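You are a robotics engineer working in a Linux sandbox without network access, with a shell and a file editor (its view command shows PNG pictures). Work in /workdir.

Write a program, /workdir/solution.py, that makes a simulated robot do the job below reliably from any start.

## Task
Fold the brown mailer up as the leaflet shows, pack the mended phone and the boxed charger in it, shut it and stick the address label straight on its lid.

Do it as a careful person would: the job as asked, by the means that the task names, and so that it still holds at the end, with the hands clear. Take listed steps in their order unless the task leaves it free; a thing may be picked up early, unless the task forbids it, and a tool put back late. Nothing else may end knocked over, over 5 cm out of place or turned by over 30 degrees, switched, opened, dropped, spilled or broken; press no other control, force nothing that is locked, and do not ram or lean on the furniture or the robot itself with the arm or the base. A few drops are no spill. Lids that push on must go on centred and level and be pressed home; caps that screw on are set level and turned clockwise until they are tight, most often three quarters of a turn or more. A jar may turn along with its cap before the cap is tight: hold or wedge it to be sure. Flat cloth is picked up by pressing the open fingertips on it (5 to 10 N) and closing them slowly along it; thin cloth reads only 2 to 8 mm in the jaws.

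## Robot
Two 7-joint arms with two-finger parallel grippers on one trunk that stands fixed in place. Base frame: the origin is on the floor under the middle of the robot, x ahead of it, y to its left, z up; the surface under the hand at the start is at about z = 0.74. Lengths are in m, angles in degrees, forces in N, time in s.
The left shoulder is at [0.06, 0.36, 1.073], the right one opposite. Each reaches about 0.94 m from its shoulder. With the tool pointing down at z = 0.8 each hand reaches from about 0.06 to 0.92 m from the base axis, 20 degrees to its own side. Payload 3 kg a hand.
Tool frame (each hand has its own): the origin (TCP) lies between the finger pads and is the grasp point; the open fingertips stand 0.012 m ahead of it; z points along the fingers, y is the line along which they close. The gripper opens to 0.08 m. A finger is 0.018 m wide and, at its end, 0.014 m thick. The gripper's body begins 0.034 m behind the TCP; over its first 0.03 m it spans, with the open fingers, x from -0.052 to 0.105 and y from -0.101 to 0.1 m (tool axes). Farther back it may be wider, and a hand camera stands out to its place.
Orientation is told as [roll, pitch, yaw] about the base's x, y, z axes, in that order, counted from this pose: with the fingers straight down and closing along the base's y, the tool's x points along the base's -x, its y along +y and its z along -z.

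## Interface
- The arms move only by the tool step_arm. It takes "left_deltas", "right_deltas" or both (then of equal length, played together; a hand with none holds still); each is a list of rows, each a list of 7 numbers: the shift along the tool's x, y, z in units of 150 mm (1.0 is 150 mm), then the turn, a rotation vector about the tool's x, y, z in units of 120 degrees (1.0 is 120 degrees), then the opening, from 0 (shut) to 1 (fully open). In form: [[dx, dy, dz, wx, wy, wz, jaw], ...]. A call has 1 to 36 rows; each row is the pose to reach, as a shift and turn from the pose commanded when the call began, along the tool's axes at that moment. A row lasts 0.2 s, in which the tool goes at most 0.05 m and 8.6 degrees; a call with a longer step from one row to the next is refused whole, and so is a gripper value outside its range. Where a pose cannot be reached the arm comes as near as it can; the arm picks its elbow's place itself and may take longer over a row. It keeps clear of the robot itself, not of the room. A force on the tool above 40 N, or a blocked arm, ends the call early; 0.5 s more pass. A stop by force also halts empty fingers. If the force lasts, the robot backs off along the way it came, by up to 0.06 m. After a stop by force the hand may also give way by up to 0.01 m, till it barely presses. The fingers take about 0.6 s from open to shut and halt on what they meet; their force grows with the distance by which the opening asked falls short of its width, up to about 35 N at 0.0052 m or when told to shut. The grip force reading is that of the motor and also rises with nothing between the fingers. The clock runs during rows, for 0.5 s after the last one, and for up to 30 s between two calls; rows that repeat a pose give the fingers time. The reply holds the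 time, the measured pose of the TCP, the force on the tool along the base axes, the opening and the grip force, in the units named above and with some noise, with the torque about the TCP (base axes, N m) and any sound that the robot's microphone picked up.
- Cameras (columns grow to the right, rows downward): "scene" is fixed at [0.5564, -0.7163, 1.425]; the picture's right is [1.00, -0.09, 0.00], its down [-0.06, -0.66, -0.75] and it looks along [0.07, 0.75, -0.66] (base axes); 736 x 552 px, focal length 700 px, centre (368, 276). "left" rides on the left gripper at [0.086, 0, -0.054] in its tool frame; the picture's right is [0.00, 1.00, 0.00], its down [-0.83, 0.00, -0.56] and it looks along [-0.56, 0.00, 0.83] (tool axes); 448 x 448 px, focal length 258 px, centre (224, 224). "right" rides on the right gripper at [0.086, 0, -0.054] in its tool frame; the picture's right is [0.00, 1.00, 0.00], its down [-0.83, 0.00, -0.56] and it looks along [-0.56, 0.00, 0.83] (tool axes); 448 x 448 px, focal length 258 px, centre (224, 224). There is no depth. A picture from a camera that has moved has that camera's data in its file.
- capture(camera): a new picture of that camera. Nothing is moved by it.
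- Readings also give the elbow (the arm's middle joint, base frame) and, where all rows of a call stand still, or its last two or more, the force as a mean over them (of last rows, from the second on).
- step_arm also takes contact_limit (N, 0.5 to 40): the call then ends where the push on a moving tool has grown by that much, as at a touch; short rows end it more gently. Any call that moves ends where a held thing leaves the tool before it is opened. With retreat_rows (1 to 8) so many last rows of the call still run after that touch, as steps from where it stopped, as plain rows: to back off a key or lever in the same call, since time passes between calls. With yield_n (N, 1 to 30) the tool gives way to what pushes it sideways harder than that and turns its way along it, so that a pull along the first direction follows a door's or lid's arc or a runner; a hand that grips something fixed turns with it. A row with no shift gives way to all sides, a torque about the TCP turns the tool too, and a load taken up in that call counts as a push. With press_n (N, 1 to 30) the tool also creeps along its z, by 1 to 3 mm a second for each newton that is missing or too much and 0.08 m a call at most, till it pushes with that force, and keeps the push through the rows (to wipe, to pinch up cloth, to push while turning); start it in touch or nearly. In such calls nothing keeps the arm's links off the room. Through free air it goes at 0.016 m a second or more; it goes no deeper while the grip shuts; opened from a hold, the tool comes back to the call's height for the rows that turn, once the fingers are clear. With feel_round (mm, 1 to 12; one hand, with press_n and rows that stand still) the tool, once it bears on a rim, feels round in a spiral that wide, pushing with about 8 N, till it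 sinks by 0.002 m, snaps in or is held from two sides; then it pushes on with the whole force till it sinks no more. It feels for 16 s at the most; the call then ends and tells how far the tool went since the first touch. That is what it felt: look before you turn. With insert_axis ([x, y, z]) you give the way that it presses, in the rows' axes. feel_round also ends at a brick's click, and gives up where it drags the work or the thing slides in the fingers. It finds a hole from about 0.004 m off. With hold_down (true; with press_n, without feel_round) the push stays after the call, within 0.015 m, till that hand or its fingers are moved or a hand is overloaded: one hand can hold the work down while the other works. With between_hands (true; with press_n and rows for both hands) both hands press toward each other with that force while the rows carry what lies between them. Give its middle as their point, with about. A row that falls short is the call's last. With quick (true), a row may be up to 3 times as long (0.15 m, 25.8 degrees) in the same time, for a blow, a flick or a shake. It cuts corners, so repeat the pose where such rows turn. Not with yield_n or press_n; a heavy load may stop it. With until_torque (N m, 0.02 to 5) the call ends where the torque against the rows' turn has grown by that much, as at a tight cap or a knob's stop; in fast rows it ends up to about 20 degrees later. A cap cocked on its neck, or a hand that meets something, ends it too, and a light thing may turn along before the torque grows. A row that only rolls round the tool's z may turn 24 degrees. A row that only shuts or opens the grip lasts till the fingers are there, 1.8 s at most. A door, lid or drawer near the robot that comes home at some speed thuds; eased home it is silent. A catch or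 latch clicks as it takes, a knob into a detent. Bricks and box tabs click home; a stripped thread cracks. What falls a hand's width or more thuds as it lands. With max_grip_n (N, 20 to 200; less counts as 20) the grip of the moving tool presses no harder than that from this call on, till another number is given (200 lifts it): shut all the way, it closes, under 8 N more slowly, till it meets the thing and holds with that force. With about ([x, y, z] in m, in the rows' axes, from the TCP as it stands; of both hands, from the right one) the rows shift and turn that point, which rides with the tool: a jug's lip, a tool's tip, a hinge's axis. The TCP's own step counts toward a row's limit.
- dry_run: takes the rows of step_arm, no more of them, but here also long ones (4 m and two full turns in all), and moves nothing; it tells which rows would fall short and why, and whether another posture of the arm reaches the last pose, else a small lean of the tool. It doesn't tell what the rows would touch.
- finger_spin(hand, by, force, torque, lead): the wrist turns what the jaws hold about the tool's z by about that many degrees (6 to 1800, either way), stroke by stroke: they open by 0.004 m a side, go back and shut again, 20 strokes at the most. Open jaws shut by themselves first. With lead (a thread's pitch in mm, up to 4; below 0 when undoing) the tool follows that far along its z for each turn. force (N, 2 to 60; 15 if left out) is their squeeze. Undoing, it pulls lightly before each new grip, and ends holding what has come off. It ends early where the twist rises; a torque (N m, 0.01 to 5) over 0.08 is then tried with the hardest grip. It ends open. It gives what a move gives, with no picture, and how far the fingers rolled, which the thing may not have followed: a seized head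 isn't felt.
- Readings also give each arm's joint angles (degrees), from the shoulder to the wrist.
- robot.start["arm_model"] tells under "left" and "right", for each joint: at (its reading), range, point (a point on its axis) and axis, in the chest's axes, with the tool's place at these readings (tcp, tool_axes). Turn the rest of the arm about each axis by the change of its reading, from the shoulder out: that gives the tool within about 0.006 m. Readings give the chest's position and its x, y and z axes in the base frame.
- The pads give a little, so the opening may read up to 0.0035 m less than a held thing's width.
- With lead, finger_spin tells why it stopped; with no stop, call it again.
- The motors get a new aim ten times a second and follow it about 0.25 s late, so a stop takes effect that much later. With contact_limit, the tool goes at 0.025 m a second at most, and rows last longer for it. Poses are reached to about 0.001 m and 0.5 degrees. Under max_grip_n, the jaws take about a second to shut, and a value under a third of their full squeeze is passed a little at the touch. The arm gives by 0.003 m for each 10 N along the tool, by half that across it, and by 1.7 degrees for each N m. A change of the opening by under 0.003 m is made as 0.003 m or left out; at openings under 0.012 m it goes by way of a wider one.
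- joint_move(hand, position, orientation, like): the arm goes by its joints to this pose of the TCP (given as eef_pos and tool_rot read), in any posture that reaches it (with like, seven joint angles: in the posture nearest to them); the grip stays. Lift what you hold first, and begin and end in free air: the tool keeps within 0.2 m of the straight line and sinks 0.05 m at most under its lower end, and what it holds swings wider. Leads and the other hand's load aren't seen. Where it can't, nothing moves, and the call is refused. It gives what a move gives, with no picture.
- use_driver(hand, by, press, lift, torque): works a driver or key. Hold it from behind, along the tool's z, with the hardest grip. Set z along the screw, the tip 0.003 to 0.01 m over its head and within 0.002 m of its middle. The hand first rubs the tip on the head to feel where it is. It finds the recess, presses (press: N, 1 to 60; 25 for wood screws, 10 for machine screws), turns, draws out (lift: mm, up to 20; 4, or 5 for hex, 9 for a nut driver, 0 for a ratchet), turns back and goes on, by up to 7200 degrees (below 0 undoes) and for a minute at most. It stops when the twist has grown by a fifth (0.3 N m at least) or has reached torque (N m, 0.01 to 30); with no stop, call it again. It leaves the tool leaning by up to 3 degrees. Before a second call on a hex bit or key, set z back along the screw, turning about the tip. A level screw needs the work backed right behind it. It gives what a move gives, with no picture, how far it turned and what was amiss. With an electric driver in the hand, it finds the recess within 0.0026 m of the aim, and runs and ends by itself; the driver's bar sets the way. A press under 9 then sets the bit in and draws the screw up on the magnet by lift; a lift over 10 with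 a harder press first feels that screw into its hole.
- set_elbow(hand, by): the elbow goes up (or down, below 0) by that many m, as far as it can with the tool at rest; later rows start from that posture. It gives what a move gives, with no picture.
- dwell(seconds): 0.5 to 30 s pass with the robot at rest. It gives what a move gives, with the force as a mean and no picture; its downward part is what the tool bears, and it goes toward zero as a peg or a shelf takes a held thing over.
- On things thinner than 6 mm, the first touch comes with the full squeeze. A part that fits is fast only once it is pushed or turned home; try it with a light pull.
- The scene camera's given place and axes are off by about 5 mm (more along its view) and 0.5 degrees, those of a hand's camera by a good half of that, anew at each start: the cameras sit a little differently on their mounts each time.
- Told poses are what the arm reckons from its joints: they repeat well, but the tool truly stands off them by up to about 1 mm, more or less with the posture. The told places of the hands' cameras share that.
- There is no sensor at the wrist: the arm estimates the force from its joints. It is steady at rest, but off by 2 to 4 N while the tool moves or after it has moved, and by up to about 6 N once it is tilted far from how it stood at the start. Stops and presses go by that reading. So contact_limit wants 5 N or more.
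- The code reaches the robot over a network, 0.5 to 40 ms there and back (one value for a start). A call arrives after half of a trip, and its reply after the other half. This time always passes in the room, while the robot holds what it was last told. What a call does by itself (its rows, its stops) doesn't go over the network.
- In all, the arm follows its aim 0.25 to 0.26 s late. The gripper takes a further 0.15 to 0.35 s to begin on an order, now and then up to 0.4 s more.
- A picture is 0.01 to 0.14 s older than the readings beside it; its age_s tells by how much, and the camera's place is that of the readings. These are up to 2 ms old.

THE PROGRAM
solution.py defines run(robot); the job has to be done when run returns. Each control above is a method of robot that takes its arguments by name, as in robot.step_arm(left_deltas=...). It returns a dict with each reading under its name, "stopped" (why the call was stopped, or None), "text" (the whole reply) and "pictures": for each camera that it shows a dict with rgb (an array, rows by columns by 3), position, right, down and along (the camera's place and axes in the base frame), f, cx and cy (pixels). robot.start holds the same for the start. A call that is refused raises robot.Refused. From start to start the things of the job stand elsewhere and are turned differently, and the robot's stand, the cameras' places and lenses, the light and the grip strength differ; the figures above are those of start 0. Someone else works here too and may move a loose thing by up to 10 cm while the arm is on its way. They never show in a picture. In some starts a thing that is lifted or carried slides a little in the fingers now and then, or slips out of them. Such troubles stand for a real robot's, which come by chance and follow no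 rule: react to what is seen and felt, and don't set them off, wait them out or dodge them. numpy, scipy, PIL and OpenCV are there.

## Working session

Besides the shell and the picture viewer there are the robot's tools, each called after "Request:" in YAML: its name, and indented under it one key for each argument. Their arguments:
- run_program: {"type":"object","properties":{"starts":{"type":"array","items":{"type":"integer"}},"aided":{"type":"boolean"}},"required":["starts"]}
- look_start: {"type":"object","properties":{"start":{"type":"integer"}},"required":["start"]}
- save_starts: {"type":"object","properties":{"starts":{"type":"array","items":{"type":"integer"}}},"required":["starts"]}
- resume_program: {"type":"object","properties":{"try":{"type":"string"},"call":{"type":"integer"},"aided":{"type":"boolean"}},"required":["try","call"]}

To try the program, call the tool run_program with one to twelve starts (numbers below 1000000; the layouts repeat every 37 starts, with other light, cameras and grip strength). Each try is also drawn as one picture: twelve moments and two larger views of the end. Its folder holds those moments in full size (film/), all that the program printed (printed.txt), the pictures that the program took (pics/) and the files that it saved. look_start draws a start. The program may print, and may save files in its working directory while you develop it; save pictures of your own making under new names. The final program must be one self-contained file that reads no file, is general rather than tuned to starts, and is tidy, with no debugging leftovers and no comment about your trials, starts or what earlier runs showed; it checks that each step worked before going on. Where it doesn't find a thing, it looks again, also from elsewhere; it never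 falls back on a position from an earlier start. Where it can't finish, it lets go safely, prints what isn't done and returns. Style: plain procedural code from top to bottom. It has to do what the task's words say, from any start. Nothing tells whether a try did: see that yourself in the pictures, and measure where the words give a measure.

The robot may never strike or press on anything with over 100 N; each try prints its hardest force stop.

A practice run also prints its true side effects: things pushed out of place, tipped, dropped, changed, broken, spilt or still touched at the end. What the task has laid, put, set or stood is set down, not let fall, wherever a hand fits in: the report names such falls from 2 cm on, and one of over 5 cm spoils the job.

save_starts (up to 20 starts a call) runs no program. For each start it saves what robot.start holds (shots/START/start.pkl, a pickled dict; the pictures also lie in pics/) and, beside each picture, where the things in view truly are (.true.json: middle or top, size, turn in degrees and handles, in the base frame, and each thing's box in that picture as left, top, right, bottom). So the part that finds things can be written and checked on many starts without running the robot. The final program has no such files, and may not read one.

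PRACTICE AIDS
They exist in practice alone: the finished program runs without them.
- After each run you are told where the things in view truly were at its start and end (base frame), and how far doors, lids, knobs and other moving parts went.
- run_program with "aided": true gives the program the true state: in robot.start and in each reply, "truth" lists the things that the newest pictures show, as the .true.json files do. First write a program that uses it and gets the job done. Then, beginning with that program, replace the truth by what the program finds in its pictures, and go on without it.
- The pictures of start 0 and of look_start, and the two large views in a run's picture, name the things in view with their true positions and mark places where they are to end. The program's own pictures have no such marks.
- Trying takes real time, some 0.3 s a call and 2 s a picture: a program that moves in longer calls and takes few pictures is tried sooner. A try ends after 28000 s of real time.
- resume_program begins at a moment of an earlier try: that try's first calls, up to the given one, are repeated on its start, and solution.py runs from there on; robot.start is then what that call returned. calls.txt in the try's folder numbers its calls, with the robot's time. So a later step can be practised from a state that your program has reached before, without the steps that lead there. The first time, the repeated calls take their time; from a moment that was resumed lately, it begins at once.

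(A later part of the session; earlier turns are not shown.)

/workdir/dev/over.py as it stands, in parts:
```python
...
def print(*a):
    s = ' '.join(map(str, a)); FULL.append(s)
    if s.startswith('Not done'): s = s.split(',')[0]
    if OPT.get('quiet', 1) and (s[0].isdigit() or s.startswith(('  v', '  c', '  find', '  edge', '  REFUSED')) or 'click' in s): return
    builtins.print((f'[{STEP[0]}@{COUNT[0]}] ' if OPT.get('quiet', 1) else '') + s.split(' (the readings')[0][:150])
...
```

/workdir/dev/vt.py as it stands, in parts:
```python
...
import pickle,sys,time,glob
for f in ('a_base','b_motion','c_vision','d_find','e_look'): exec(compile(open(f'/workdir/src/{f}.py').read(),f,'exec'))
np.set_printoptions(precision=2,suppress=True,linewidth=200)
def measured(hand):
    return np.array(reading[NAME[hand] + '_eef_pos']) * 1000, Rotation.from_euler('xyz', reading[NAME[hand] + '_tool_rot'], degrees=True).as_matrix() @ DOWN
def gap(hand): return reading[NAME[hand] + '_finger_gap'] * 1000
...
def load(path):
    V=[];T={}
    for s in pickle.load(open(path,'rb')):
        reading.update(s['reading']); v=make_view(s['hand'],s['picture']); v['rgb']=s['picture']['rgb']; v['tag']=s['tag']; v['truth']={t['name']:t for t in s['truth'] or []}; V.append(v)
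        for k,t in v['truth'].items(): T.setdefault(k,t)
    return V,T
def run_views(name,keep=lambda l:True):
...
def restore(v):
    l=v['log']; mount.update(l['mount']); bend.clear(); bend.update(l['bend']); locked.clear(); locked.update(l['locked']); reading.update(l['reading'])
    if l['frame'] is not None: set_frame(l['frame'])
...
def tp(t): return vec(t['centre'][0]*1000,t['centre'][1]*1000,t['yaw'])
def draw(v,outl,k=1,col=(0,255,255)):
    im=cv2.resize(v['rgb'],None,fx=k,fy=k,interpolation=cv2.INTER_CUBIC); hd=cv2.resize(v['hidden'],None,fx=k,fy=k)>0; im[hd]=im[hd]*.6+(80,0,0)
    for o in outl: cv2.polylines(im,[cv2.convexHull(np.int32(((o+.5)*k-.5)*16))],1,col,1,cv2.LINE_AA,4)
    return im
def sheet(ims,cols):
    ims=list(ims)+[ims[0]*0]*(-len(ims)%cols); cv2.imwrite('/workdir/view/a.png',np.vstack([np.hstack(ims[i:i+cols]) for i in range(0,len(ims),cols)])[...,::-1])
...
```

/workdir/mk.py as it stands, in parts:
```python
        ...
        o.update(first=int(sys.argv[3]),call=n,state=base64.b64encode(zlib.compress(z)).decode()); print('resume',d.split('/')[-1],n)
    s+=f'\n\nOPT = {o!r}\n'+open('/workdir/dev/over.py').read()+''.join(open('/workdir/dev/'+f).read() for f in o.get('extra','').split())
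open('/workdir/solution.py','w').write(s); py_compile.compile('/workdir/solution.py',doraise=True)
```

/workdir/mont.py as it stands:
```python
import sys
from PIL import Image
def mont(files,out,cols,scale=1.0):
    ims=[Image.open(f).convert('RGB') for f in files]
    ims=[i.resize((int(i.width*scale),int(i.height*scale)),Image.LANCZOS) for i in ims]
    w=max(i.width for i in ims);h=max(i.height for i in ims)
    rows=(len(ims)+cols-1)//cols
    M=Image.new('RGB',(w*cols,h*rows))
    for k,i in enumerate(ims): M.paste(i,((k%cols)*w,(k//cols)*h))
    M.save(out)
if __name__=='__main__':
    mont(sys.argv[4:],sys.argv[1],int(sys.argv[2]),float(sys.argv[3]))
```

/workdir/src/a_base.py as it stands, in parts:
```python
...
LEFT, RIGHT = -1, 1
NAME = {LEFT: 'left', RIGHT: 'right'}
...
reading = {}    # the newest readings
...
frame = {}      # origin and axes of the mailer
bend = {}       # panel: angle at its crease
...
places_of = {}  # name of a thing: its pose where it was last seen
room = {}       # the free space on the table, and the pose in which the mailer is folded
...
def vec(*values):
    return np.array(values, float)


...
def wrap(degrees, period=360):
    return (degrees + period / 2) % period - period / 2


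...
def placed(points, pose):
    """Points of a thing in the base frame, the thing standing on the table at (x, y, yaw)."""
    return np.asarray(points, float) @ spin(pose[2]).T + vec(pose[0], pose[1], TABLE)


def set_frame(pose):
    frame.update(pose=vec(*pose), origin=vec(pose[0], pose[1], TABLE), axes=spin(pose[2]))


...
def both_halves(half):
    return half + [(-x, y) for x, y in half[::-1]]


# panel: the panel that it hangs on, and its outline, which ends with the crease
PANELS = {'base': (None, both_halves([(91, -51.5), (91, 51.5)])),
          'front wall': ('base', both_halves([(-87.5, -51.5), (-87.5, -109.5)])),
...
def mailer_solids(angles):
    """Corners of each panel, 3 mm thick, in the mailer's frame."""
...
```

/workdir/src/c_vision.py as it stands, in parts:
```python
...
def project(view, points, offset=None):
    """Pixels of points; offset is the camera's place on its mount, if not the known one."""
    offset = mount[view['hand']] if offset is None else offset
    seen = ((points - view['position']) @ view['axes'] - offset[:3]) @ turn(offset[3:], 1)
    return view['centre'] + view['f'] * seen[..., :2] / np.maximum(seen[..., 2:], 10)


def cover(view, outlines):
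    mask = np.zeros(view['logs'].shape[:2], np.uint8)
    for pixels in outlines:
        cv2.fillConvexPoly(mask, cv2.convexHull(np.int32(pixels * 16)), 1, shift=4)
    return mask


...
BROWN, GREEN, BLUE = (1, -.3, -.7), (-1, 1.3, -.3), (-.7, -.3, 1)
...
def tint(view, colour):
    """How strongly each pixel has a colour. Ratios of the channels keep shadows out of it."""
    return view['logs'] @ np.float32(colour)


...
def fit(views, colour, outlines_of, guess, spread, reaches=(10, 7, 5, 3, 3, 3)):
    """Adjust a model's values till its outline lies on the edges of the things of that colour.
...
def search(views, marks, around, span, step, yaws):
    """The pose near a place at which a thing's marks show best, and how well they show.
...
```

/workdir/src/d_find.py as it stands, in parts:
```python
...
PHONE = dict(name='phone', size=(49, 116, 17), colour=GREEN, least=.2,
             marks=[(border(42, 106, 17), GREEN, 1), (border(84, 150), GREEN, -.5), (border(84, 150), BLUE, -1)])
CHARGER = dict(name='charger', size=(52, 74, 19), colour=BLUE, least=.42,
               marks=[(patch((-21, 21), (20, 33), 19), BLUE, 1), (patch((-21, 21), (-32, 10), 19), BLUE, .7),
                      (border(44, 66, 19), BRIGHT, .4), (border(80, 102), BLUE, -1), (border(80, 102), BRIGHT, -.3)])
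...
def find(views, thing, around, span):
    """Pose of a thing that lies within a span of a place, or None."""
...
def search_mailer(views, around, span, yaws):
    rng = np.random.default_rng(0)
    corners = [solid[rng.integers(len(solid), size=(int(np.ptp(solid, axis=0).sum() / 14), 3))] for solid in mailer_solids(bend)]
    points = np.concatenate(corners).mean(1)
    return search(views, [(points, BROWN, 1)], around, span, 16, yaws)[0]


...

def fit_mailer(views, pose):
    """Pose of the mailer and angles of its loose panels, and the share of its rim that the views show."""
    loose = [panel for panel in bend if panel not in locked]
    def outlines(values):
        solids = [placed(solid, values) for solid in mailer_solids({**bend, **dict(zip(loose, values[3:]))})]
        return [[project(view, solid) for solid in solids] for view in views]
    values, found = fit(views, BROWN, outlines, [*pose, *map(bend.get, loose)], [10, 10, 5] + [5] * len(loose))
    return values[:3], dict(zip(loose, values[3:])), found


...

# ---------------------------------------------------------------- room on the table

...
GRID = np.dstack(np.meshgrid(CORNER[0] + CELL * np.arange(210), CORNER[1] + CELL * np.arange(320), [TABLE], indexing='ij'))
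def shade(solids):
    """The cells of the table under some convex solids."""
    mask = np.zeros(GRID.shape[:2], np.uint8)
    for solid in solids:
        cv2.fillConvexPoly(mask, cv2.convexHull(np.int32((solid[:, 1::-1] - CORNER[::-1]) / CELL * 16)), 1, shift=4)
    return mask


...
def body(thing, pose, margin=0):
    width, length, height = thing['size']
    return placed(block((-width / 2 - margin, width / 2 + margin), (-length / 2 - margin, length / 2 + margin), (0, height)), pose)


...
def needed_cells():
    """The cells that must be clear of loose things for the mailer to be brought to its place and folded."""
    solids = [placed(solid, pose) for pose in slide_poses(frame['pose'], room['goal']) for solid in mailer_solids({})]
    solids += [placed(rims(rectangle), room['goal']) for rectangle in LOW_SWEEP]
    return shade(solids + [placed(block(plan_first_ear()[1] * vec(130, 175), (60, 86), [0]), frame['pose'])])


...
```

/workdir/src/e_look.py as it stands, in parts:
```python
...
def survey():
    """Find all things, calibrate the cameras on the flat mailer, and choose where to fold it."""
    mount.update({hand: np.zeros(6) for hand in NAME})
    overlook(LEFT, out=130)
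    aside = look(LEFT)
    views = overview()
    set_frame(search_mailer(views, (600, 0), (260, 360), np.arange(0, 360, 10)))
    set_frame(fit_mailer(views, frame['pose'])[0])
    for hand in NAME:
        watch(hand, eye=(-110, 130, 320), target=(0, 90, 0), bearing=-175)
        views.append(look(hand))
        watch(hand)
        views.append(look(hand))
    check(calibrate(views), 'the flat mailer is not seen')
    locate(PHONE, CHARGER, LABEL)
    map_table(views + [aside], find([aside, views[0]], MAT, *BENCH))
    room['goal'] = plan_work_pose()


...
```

View /workdir/view/a.png

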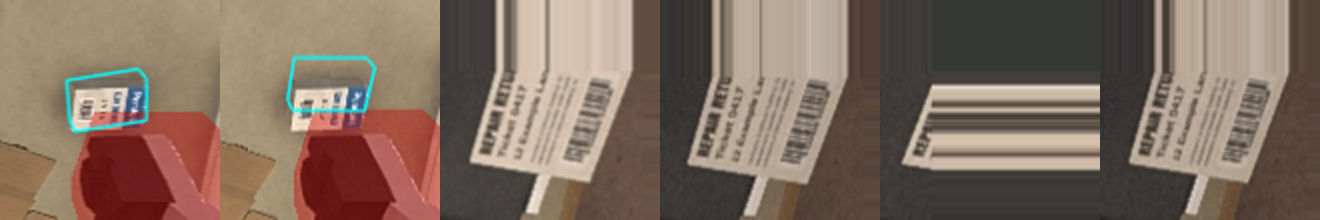

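```bash
cd /workdir && cat > dev/t_hand.py <<'E'
ims=[]
for r in RUNS:
    V=run_views(r,lambda l:l['cam']=='left' and l['reading']['left_eef_pos'][2]<.86 and (l['step']<4 or l['step'] in(19,20))); s=r
    for v in V:
        restore(v); p,R=measured(LEFT)
        if R[2,2]>-.99: continue
        n=min([k for k in('mended phone','boxed charger') if k in v['truth']],key=lambda k:np.linalg.norm(tp(v['truth'][k])[:2]-p[:2]),default=None)
        if n is None: continue
        th=PHONE if 'phone' in n else CHARGER; t=v['truth'][n]; held=gap(LEFT)<60
        w={**v,'position':v['position']-vec(0,0,30*held)}
        q,sc=search([w],th['marks'],p,(40,40),8,np.arange(0,360,15)); th={**th,'least':0}; q=find([w],th,p,(40,40)); e=q-tp(t); e[2]=wrap(e[2],180)
        s+=f" {th['name'][0]}{'H' if held else ''}{sc:.2f}{e.round()}"
        if held: ims.append(cv2.resize(draw(w,[project(w,body(th,q))]),None,fx=.5,fy=.5))
    print(s)
sheet(ims[:12],6)
E
python3 dev/vt.py "RUNS=['058_start%d'%k for k in (0,2,7,11,19,28)];exec(open('dev/t_hand.py').read())"; cp view/a.png view/b.png
cat > dev/t_map.py <<'E'
def load_state(r,step):
    z=pickle.loads(pickle.load(open(glob.glob(f'/workdir/runs/{r}')[0]+'/log.pkl','rb'))[0][step][1])
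    for k in ('aim','mount','frame','bend','locked','places_of','room'): globals()[k].clear(); globals()[k].update(z[k])
    reading.update(z['reading'])
def map_im():
    im=np.full(GRID.shape[:2]+(3,),255,np.uint8); im[GRID[...,0]<room['edge']]=200
    im[needed_cells()>0]=(255,240,200); im[shade([placed(s,frame['pose']) for s in mailer_solids({})])>0]=(230,190,130); im[room['low']>0]=(150,150,200); im[room['tall']>0]=(90,90,90)
    for th,c in ((PHONE,(0,200,0)),(CHARGER,(0,0,255))): im[shade([body(th,places_of[th['name']])])>0]=c
    return im[::-1,::-1].copy()
E
python3 dev/vt.py "
exec(open('dev/t_map.py').read()); ims=[]
for k in (0,2,7,11,19,28): load_state('058_start%d'%k,2); ims.append(map_im()); print(k,plan_first_ear())
sheet(ims,3)"; python3 mont.py view/a.png 1 1 view/b.png view/a.png
```

```text
058_start0 p0.46[ 2.  1. -0.] pH0.33[ 6.  6. -0.] c0.70[2. 1. 0.] cH0.57[8. 0. 9.]
058_start2 p0.47[-1. -1.  0.] pH0.28[-4.  4.  2.] c0.70[-1. -0.  1.] c0.42[-18.   8. -55.] c0.66[-1. -1.  0.] c0.71[-0. -1. -0.] cH0.58[-1.  3.  0.]
058_start7 p0.41[-2.  0.  1.] pH0.14[-44.  31. -90.] c0.59[0. 2. 0.] cH0.62[ 1.  5. -3.] c0.58[-0.  3.  1.] cH0.56[ 5. 12.  1.] p0.41[-1.  2.  1.] pH0.13[-15.  -5.  -0.] pH0.12[-16.  -7.  -0.]
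058_start11 p0.22[-32.  26.  89.] p0.41[-3.  2.  0.] p0.46[-1. -1.  2.] pH0.29[-6. -4.  0.] c0.66[-2. -1.  0.] c0.66[-2. -1.  0.] cH0.55[-3. -2.  1.]
058_start19 p0.45[ 1. -0.  0.] pH0.19[-10.  -3.   0.]
058_start28 p0.39[-1. -1.  0.] pH0.19[-4.  3.  0.] c0.56[-1. -1.  1.] cH0.45[-3. -3. -2.] c0.64[-0. -1. -0.] c0.64[-1. -1. -0.] c0.61[ 0. -1. -0.]
0 (-1, -1, -90)
2 (1, 1, -90)
7 (1, -1, 90)
11 (-1, -1, -90)
19 (-1, -1, -90)
28 (1, -1, 90)
```

View /workdir/view/a.png

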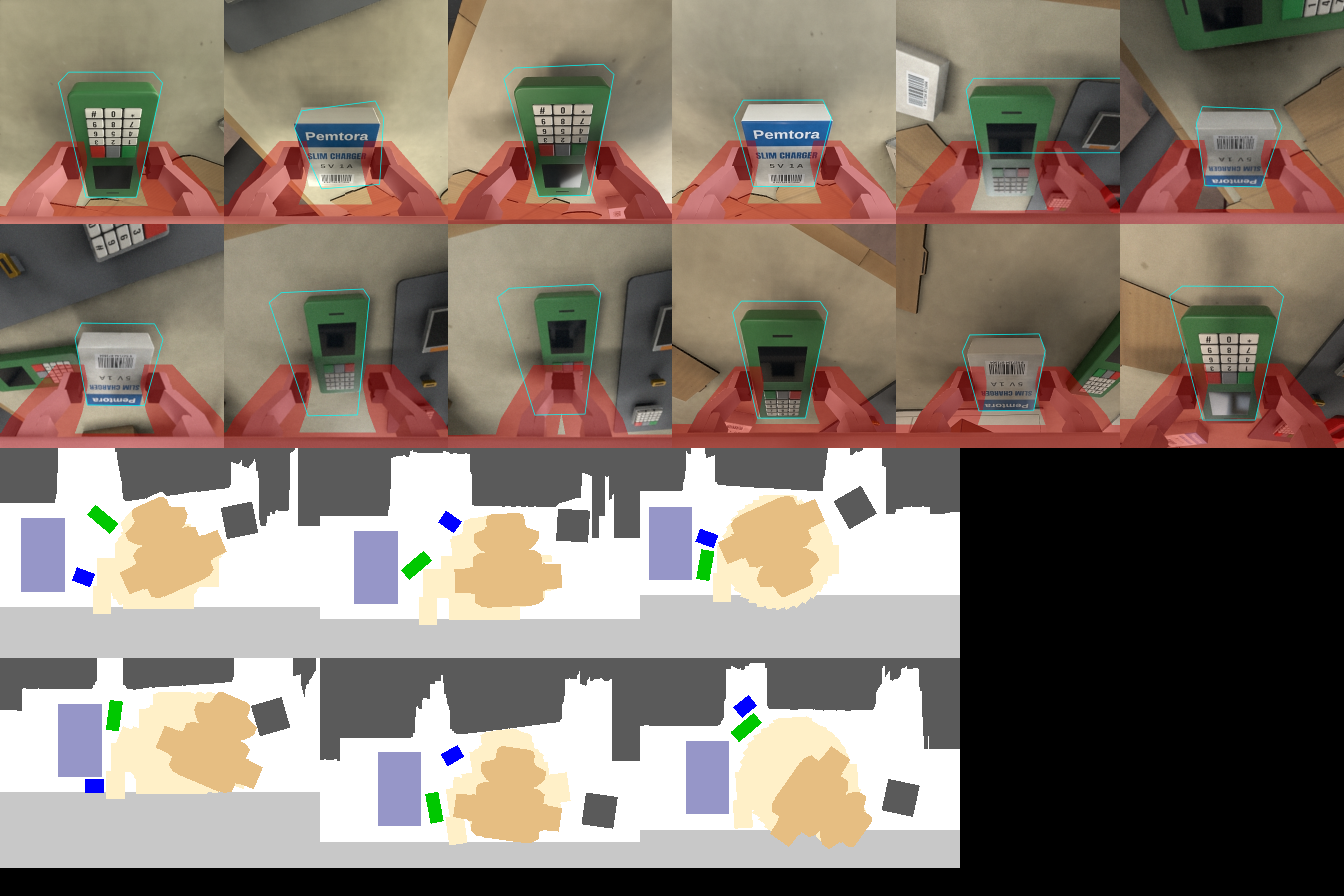

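```bash
cd /workdir && cat > ed.py <<'E'
def sub(f,a,b):
    s=open(f).read(); assert s.count(a)==1,(f,a,s.count(a)); open(f,'w').write(s.replace(a,b))
def cut(f,a,b,new):
    s=open(f).read(); assert s.count(a)==1,(f,a,s.count(a)); i=s.index(a); j=s.index(b,i+1) if b else len(s); open(f,'w').write(s[:i]+new+s[j:])
A,B,C,D,E,F,G,H=['/workdir/src/'+n+'.py' for n in 'a_base b_motion c_vision d_find e_look f_fold g_lid h_run'.split()]; O='/workdir/dev/over.py'
E
python3 - <<'E'
from ed import *
sub(A,"'base': (None, both_halves([(91, -51.5), (91, 51.5)]))","'base': (None, both_halves([(-91, 51.5), (-91, -51.5)]))")
cut(D,'def fit_mailer','# ---------------------------------------------------------------- room','''def fit_mailer(views, pose, angles):
    """The share of the mailer's rim that the views show, its pose and the angles of its panels."""
    loose = [panel for panel in angles if panel not in locked]
    def outlines(values):
        solids = [placed(solid, values) for solid in mailer_solids({**angles, **dict(zip(loose, values[3:]))})]
        return [[project(view, solid) for solid in solids] for view in views]
    values, found = fit(views, BROWN, outlines, [*pose, *map(angles.get, loose)], [10, 10, 5] + [5] * len(loose))
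    return found, values[:3], {**angles, **dict(zip(loose, values[3:]))}


def search_bend(views, pose, angles, panel):
    def solids(angle):
        return [placed(solid, pose) for solid in mailer_solids({**angles, panel: angle})]
    lowest = -110 if panel == 'lid' else -45 if panel[0] == 'front ear' else 0
    return best_cover(views, BROWN, solids, np.arange(lowest, 131, 5), angles[panel])


def measure_mailer(views, changed=()):
    """Bring the mailer's frame and angles up to date. Tells whether the views showed it well."""
    def starting_from(pose, angles):
        if changed:
            pose = fit_mailer(views, pose, angles)[1]
            for panel in changed:
                angles = {**angles, panel: search_bend(views, pose, angles, panel)}
        return fit_mailer(views, pose, angles)
    pose = frame['pose']
    results = [starting_from(pose, bend)]
    if results[0][0] < .7:
        results.append(starting_from(search_mailer(views, pose, (128, 128), pose[2] + np.arange(-50, 51, 10)), bend))
        if 'back wall' in bend and 'back wall' not in locked:
            results += [starting_from(pose, {**bend, 'base': tipped, 'back wall': tipped}) for tipped in (20, 30, 40, 50)]
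    found, pose, angles = max(results, key=lambda result: result[0])
    if found > .55:
        set_frame(pose)
        bend.update(angles)
    return found > .55


''')
open(C,'a').write('''

def best_cover(views, colour, solids_of, values, expected):
    """Of some values of a model, the one at which its solids cover the colour in the views best."""
    scores = -abs(values - expected) / 20
    for view in views:
        def covered(value):
            return cover(view, [project(view, solid) for solid in solids_of(value)])
        image, clear, mask = tint(view, colour), view['hidden'] == 0, covered(expected)
        ring = cv2.dilate(mask, np.ones((31, 31), np.uint8)) - mask
        if (mask * clear).any() and (ring * clear).any():
            inside, outside = np.percentile(image[clear & (mask > 0)], 35), np.median(image[clear & (ring > 0)])
            image = np.clip(image - (inside + outside) / 2, -.1, .1) * clear
            scores += [(image * covered(value)).sum() for value in values]
    return float(values[scores.argmax()])
''')
sub(E,"set_frame(fit_mailer(views, frame['pose'])[0])","set_frame(fit_mailer(views, frame['pose'], {})[1])")
E
cat > dev/t_meas.py <<'E'
def tname(p): return 'brown mailer ' + {'tuck': 'tuck flap'}.get(p, p) if isinstance(p, str) else f"brown mailer {NAME[p[1]]} {p[0].replace('wing', 'lid wing')}"
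EB,EA,EV=[],[],[]
for r in RUNS:
    V=run_views(r,lambda l:l['step']>1 and l['frame'] is not None); s=r; i=0
    while i<len(V):
        v=V[i]; pair=i+1<len(V) and V[i+1]['log']['n']==v['log']['n']+1 and V[i+1]['hand']!=v['hand']; W=V[i:i+1+pair]; i+=1+pair
        if not 1020<v['position'][2]<1110 or 'brown mailer' not in v['truth']: continue
        restore(v); t=v['truth']['brown mailer']; f,p,a=fit_mailer(W,frame['pose'],bend); e=p-tp(t); e[2]=wrap(e[2]); b=frame['pose']-tp(t); b[2]=wrap(b[2])
        s+=f" {v['log']['step']}{'cv'[pair]}{f*100:.0f}"+('T' if t['tilt']>5 else '')
        if t['tilt']>5: ok=measure_mailer(W); s+=f"({ok} {bend.get('base',0):.0f}/{t['tilt']})"
        elif pair: EV.append(e)
        else: EB.append(b); EA.append(e)
    print(s)
for n,x in (('two',EV),('before',EB),('after',EA)): print(n,np.sqrt(np.mean(np.square(x),0)),np.abs(x).max(0))
E
time python3 dev/vt.py "RUNS=['058_start7','058_start0','057_start2'];exec(open('dev/t_meas.py').read())"
```

```text
058_start7 2c90 2v88 3v82 3v96 4c95 4v97 5c95 5v96 6c95 6v98 7c97 7v95 8c96 8v97 9c97 9v89 9v91 9c88 9v90 10c89 10v90 11c91 11v92 12c91 12c91 12v88 13c90 13v90 14c91 14v88 15c88 15v90 16c88 16v88 17c87 17v92 18c88 18v93 19v93
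058_start0 2c96 2v97 3v96 4c97 4v96 5c95 5v96 6c96 6v97 7c91 7v96 8c97 8v96 9c97 9v22T(True 26/26) 9v60T(True 25/26) 9c44 9v77 10c76 10v81 11c83 11v81 12c78 12c91
057_start2 2c96 2v96 3v96 4c96 4v96 5c95 5v96 6c95 6v98 7c96 7v96 8c95 8v98 9c98 9v96 10c97 10v97 11c99 11v98 12c98 12c90 12v89 13c90 13v90 14c91 14v91 15c90 15v91 16c93 16v91 17c89 17v88 18c92 18v95 19v97 20v97 21c96 21v93 22c71
two [0.86 0.99 0.31] [2.04 2.34 0.63]
before [2.1  1.13 0.41] [12.96  2.34  1.17]
after [1.05 1.24 0.47] [2.49 2.59 1.08]
real	0m11.983s
user	0m11.495s
sys	0m0.347s
```

```bash
cd /workdir && wc -l src/*.py && cat src/a_base.py src/b_motion.py
```

```text
  120 src/a_base.py
  132 src/b_motion.py
  163 src/c_vision.py
  225 src/d_find.py
  175 src/e_look.py
  263 src/f_fold.py
  157 src/g_lid.py
   68 src/h_run.py
 1303 total
"""Fold the mailer, pack the phone and the charger, shut the lid and stick the label on it.

Lengths are in mm and angles in degrees. The mailer's frame has its origin on the table under the
middle of the base, X along the base to the right, Y towards the lid and Z up.
"""
import itertools

import cv2
import numpy as np
from scipy.spatial.transform import Rotation

LEFT, RIGHT = -1, 1
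NAME = {LEFT: 'left', RIGHT: 'right'}
DOWN = np.diag([-1., 1., -1.])
STAY = (None, None, None)
TABLE = 740.

robot = None
reading = {}    # the newest readings
aim = {}        # hand: place, rotation and opening that it was last told
mount = {}      # hand: shift and turn by which its camera sits off the told place
frame = {}      # origin and axes of the mailer
bend = {}       # panel: angle at its crease
locked = set()  # panels that can no longer move
places_of = {}  # name of a thing: its pose where it was last seen
room = {}       # the free space on the table, and the pose in which the mailer is folded


class Trouble(Exception):
    """A step did not work."""


# ---------------------------------------------------------------- geometry

def vec(*values):
    return np.array(values, float)


def sin(degrees):
    return np.sin(np.radians(degrees))


def cos(degrees):
    return np.cos(np.radians(degrees))


def wrap(degrees, period=360):
    return (degrees + period / 2) % period - period / 2


def turn(axis, degrees):
    return cv2.Rodrigues(vec(*axis) * np.radians(degrees))[0]


def spin(degrees):
    return turn((0, 0, 1), degrees)


def block(*spans):
    return vec(*itertools.product(*spans))


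def patch(xs, ys, z=0, step=12):
    """Points spread over a level rectangle."""
    return block(*[np.linspace(*span, 2 + int(abs(span[1] - span[0]) / step)) for span in (xs, ys)], [z])


def border(width, length, z=0, step=12):
    points = patch((-width / 2, width / 2), (-length / 2, length / 2), z, step)
    return points[(abs(points[:, 0]) == width / 2) | (abs(points[:, 1]) == length / 2)]


def placed(points, pose):
    """Points of a thing in the base frame, the thing standing on the table at (x, y, yaw)."""
    return np.asarray(points, float) @ spin(pose[2]).T + vec(pose[0], pose[1], TABLE)


def set_frame(pose):
    frame.update(pose=vec(*pose), origin=vec(pose[0], pose[1], TABLE), axes=spin(pose[2]))


def world(point):
    return frame['origin'] + frame['axes'] @ np.asarray(point, float)


def local(point):
    return (point - frame['origin']) @ frame['axes']


def both_halves(half):
    return half + [(-x, y) for x, y in half[::-1]]


# panel: the panel that it hangs on, and its outline, which ends with the crease
PANELS = {'base': (None, both_halves([(-91, 51.5), (-91, -51.5)])),
          'front wall': ('base', both_halves([(-87.5, -51.5), (-87.5, -109.5)])),
          'back wall': ('base', both_halves([(87.5, 51.5), (87.5, 109.4)])),
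          'lid': ('back wall', both_halves([(79.5, 109.4), (79.5, 209.1)])),
          'tuck': ('lid', both_halves([(74.5, 209.1), (74.5, 239), (68.6, 253), (54.5, 259)]))}
for half in NAME:
    for panel, parent, outline in (
            ('front ear', 'front wall', [(87.5, -107), (110, -106), (135, -90), (135, -54), (87.5, -54)]),
            ('back ear', 'back wall', [(87.5, 54), (135, 54), (135, 90), (110, 106), (87.5, 107)]),
            ('outer wall', 'base', [(91, -52), (149, -52), (149, 52), (91, 52)]),
            ('wall top', ('outer wall', half), [(149, -48), (155.6, -48), (155.6, 48), (149, 48)]),
            ('inner wall', ('wall top', half), [(155.6, -48), (211.5, -45.5), (211.5, 45.5), (155.6, 48)]),
            ('wing', 'lid', [(79.5, 111), (100, 120), (117, 138), (128, 153), (128, 183), (79.5, 202)])):
        PANELS[panel, half] = parent, [(half * x, y) for x, y in outline[::half]]


def mailer_solids(angles):
    """Corners of each panel, 3 mm thick, in the mailer's frame."""
    motions, solids = {None: (np.eye(3), np.zeros(3))}, []
    for panel, (parent, outline) in PANELS.items():
        rotation, shift = motions[parent]
        pivot, axis = vec(*outline[0], 1.5), vec(*outline[0], 0) - vec(*outline[-1], 0)
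        fold = turn(axis / np.linalg.norm(axis), angles.get(panel, 0))
        rotation, shift = motions[panel] = rotation @ fold, shift + rotation @ (pivot - fold @ pivot)
        solids.append(vec(*[(x, y, z) for z in (0, 3) for x, y in outline]) @ rotation.T + shift)
    return solids


# ---------------------------------------------------------------- moving the hands

def measured(hand):
    rotation = Rotation.from_euler('xyz', reading[NAME[hand] + '_tool_rot'], degrees=True).as_matrix() @ DOWN
    return vec(*reading[NAME[hand] + '_eef_pos']) * 1000, rotation


def gap(hand):
    return reading[NAME[hand] + '_finger_gap'] * 1000


def check(condition, complaint):
    if not condition:
        raise Trouble(complaint)


def rows_along(hand, way, step, swing):
    """Poses from the present aim through the waypoints (place, rotation, opening; None keeps one)."""
    place, rotation, opening = aim[hand]
    rows = []
    for point in way:
        to, to_rotation, opening = [old if new is None else new for old, new in zip((place, rotation, opening), point)]
        axis = Rotation.from_matrix(rotation.T @ to_rotation).as_rotvec(degrees=True)
        count = max(1, int(np.ceil(max(np.linalg.norm(to - place) / step, np.linalg.norm(axis) / swing) - 1e-6)))
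        rows += [(place + share * (to - place), rotation @ turn(axis, share), opening) for share in np.arange(1, count + 1) / count]
        place, rotation = to, to_rotation
    return rows


def move(ways, step=40., swing=8., **options):
    """Play waypoints for one or both hands. Tells whether a touch that was asked for ended the move."""
    paths = {hand: rows_along(hand, way, step, swing) for hand, way in ways.items()}
    length = max(map(len, paths.values()))
    for first in range(0, length, 36):
        deltas, last = {}, {}
        for hand, path in paths.items():
            place, rotation, _ = aim[hand]
            rows = (path + path[-1:] * length)[first:min(first + 36, length)]
            last[hand] = rows[-1]
            deltas[NAME[hand] + '_deltas'] = [
                np.r_[rotation.T @ (to - place) / 150, Rotation.from_matrix(rotation.T @ to_rotation).as_rotvec(degrees=True) / 120,
                      np.clip(opening / 80, 0, 1)].tolist() for to, to_rotation, opening in rows]
        reading.update(robot.step_arm(**deltas, **options))
        stopped = reading['stopped'] or ('out of reach' in reading['text'] and 'a pose is out of reach')
        for hand, pose in last.items():
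            aim[hand] = (*measured(hand), pose[2]) if stopped or 'press_n' in options else pose
        if stopped:
            check('as much as was asked' in stopped, stopped)
            return True
    return False


def go(hand, *way, **options):
    return move({hand: way}, **options)


def at(side, point, camera, lean=(0, 0), finger=(0, 0), opening=0, back=0):
    """Hand pose that puts a point of the fingertips at a point of the mailer's frame.

    All is told for the right side and mirrored for the left. camera: bearing of the hand's camera;
    lean: how far the wrist leans from upright, and its bearing; finger: the tip's point (tool x, y);
    back: how far the hand is drawn back along its fingers.
    """
    mirror = np.diag([side, 1., 1.])
    rotation = turn((-sin(lean[1]), cos(lean[1]), 0), lean[0]) @ spin(camera - 180) @ DOWN
    place = vec(*point) - rotation @ vec(*finger, 12 + back)
    return world(mirror @ place), frame['axes'] @ mirror @ rotation @ np.diag([1., side, 1.]), opening


def raised(pose, by):
    return pose[0] + vec(0, 0, by), pose[1], pose[2]


def jaws(hand, opening):
    go(hand, (None, None, opening), STAY)


def let_go(hand, opening=40):
    jaws(hand, opening)
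    go(hand, raised(aim[hand], 50))


def touch_down(hand, depth, limit=6):
    """Lower the hand slowly till it meets something, and tell how far it went."""
    start = aim[hand][0][2]
    check(go(hand, raised(aim[hand], -depth), step=1., contact_limit=limit), 'the hand met nothing')
    return start - aim[hand][0][2]


def downward(hand):
    return (aim[hand][1].T @ vec(0, 0, -1)).tolist()


def hold_down(hand, newtons):
    go(hand, *[STAY] * 5, press_n=newtons, hold_down=True, insert_axis=downward(hand))


def outward(hand, bearing):
    """A bearing of the base frame as a hand sees it: 0 is to its own side, -90 is towards the robot."""
    return wrap(hand * bearing + 90)


def cross(hand, place, rotation):
    """Swing the arm to a pose in free air, its elbow out and away from the other arm. Tells whether it could."""
    camera = outward(hand, np.degrees(np.arctan2(rotation[1, 0], rotation[0, 0])))
    posture = [-70, 55, 75, 140, -80, 60, float(np.clip(-35 - camera, -200, 110))]
    angles = Rotation.from_matrix(rotation @ DOWN).as_euler('xyz', degrees=True)
    try:
        reading.update(robot.joint_move(hand=NAME[hand], position=(place / 1000).tolist(), orientation=angles.tolist(), like=posture))
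    except robot.Refused:
        return False
    aim[hand] = (*measured(hand), aim[hand][2])
    check(not reading['stopped'], reading['stopped'])
    return True


def rise(hand, height):
    if aim[hand][0][2] < TABLE + height - 15:
        go(hand, raised(aim[hand], TABLE + height - aim[hand][0][2]))
        aim[hand] = (*measured(hand), aim[hand][2])


def travel(hand, pose, height=160):
    """Rise, cross over at a safe height above the table, and sink to the pose."""
    rise(hand, height)
    drop = max(0, TABLE + height - pose[0][2])
    above = raised(pose, drop)
    if cross(hand, *above[:2]) and not drop and abs(aim[hand][2] - pose[2]) < 1:
        return
    go(hand, above, STAY, *[raised(pose, by) for by in (30, 16, 7, 2) if by < drop], pose)
```

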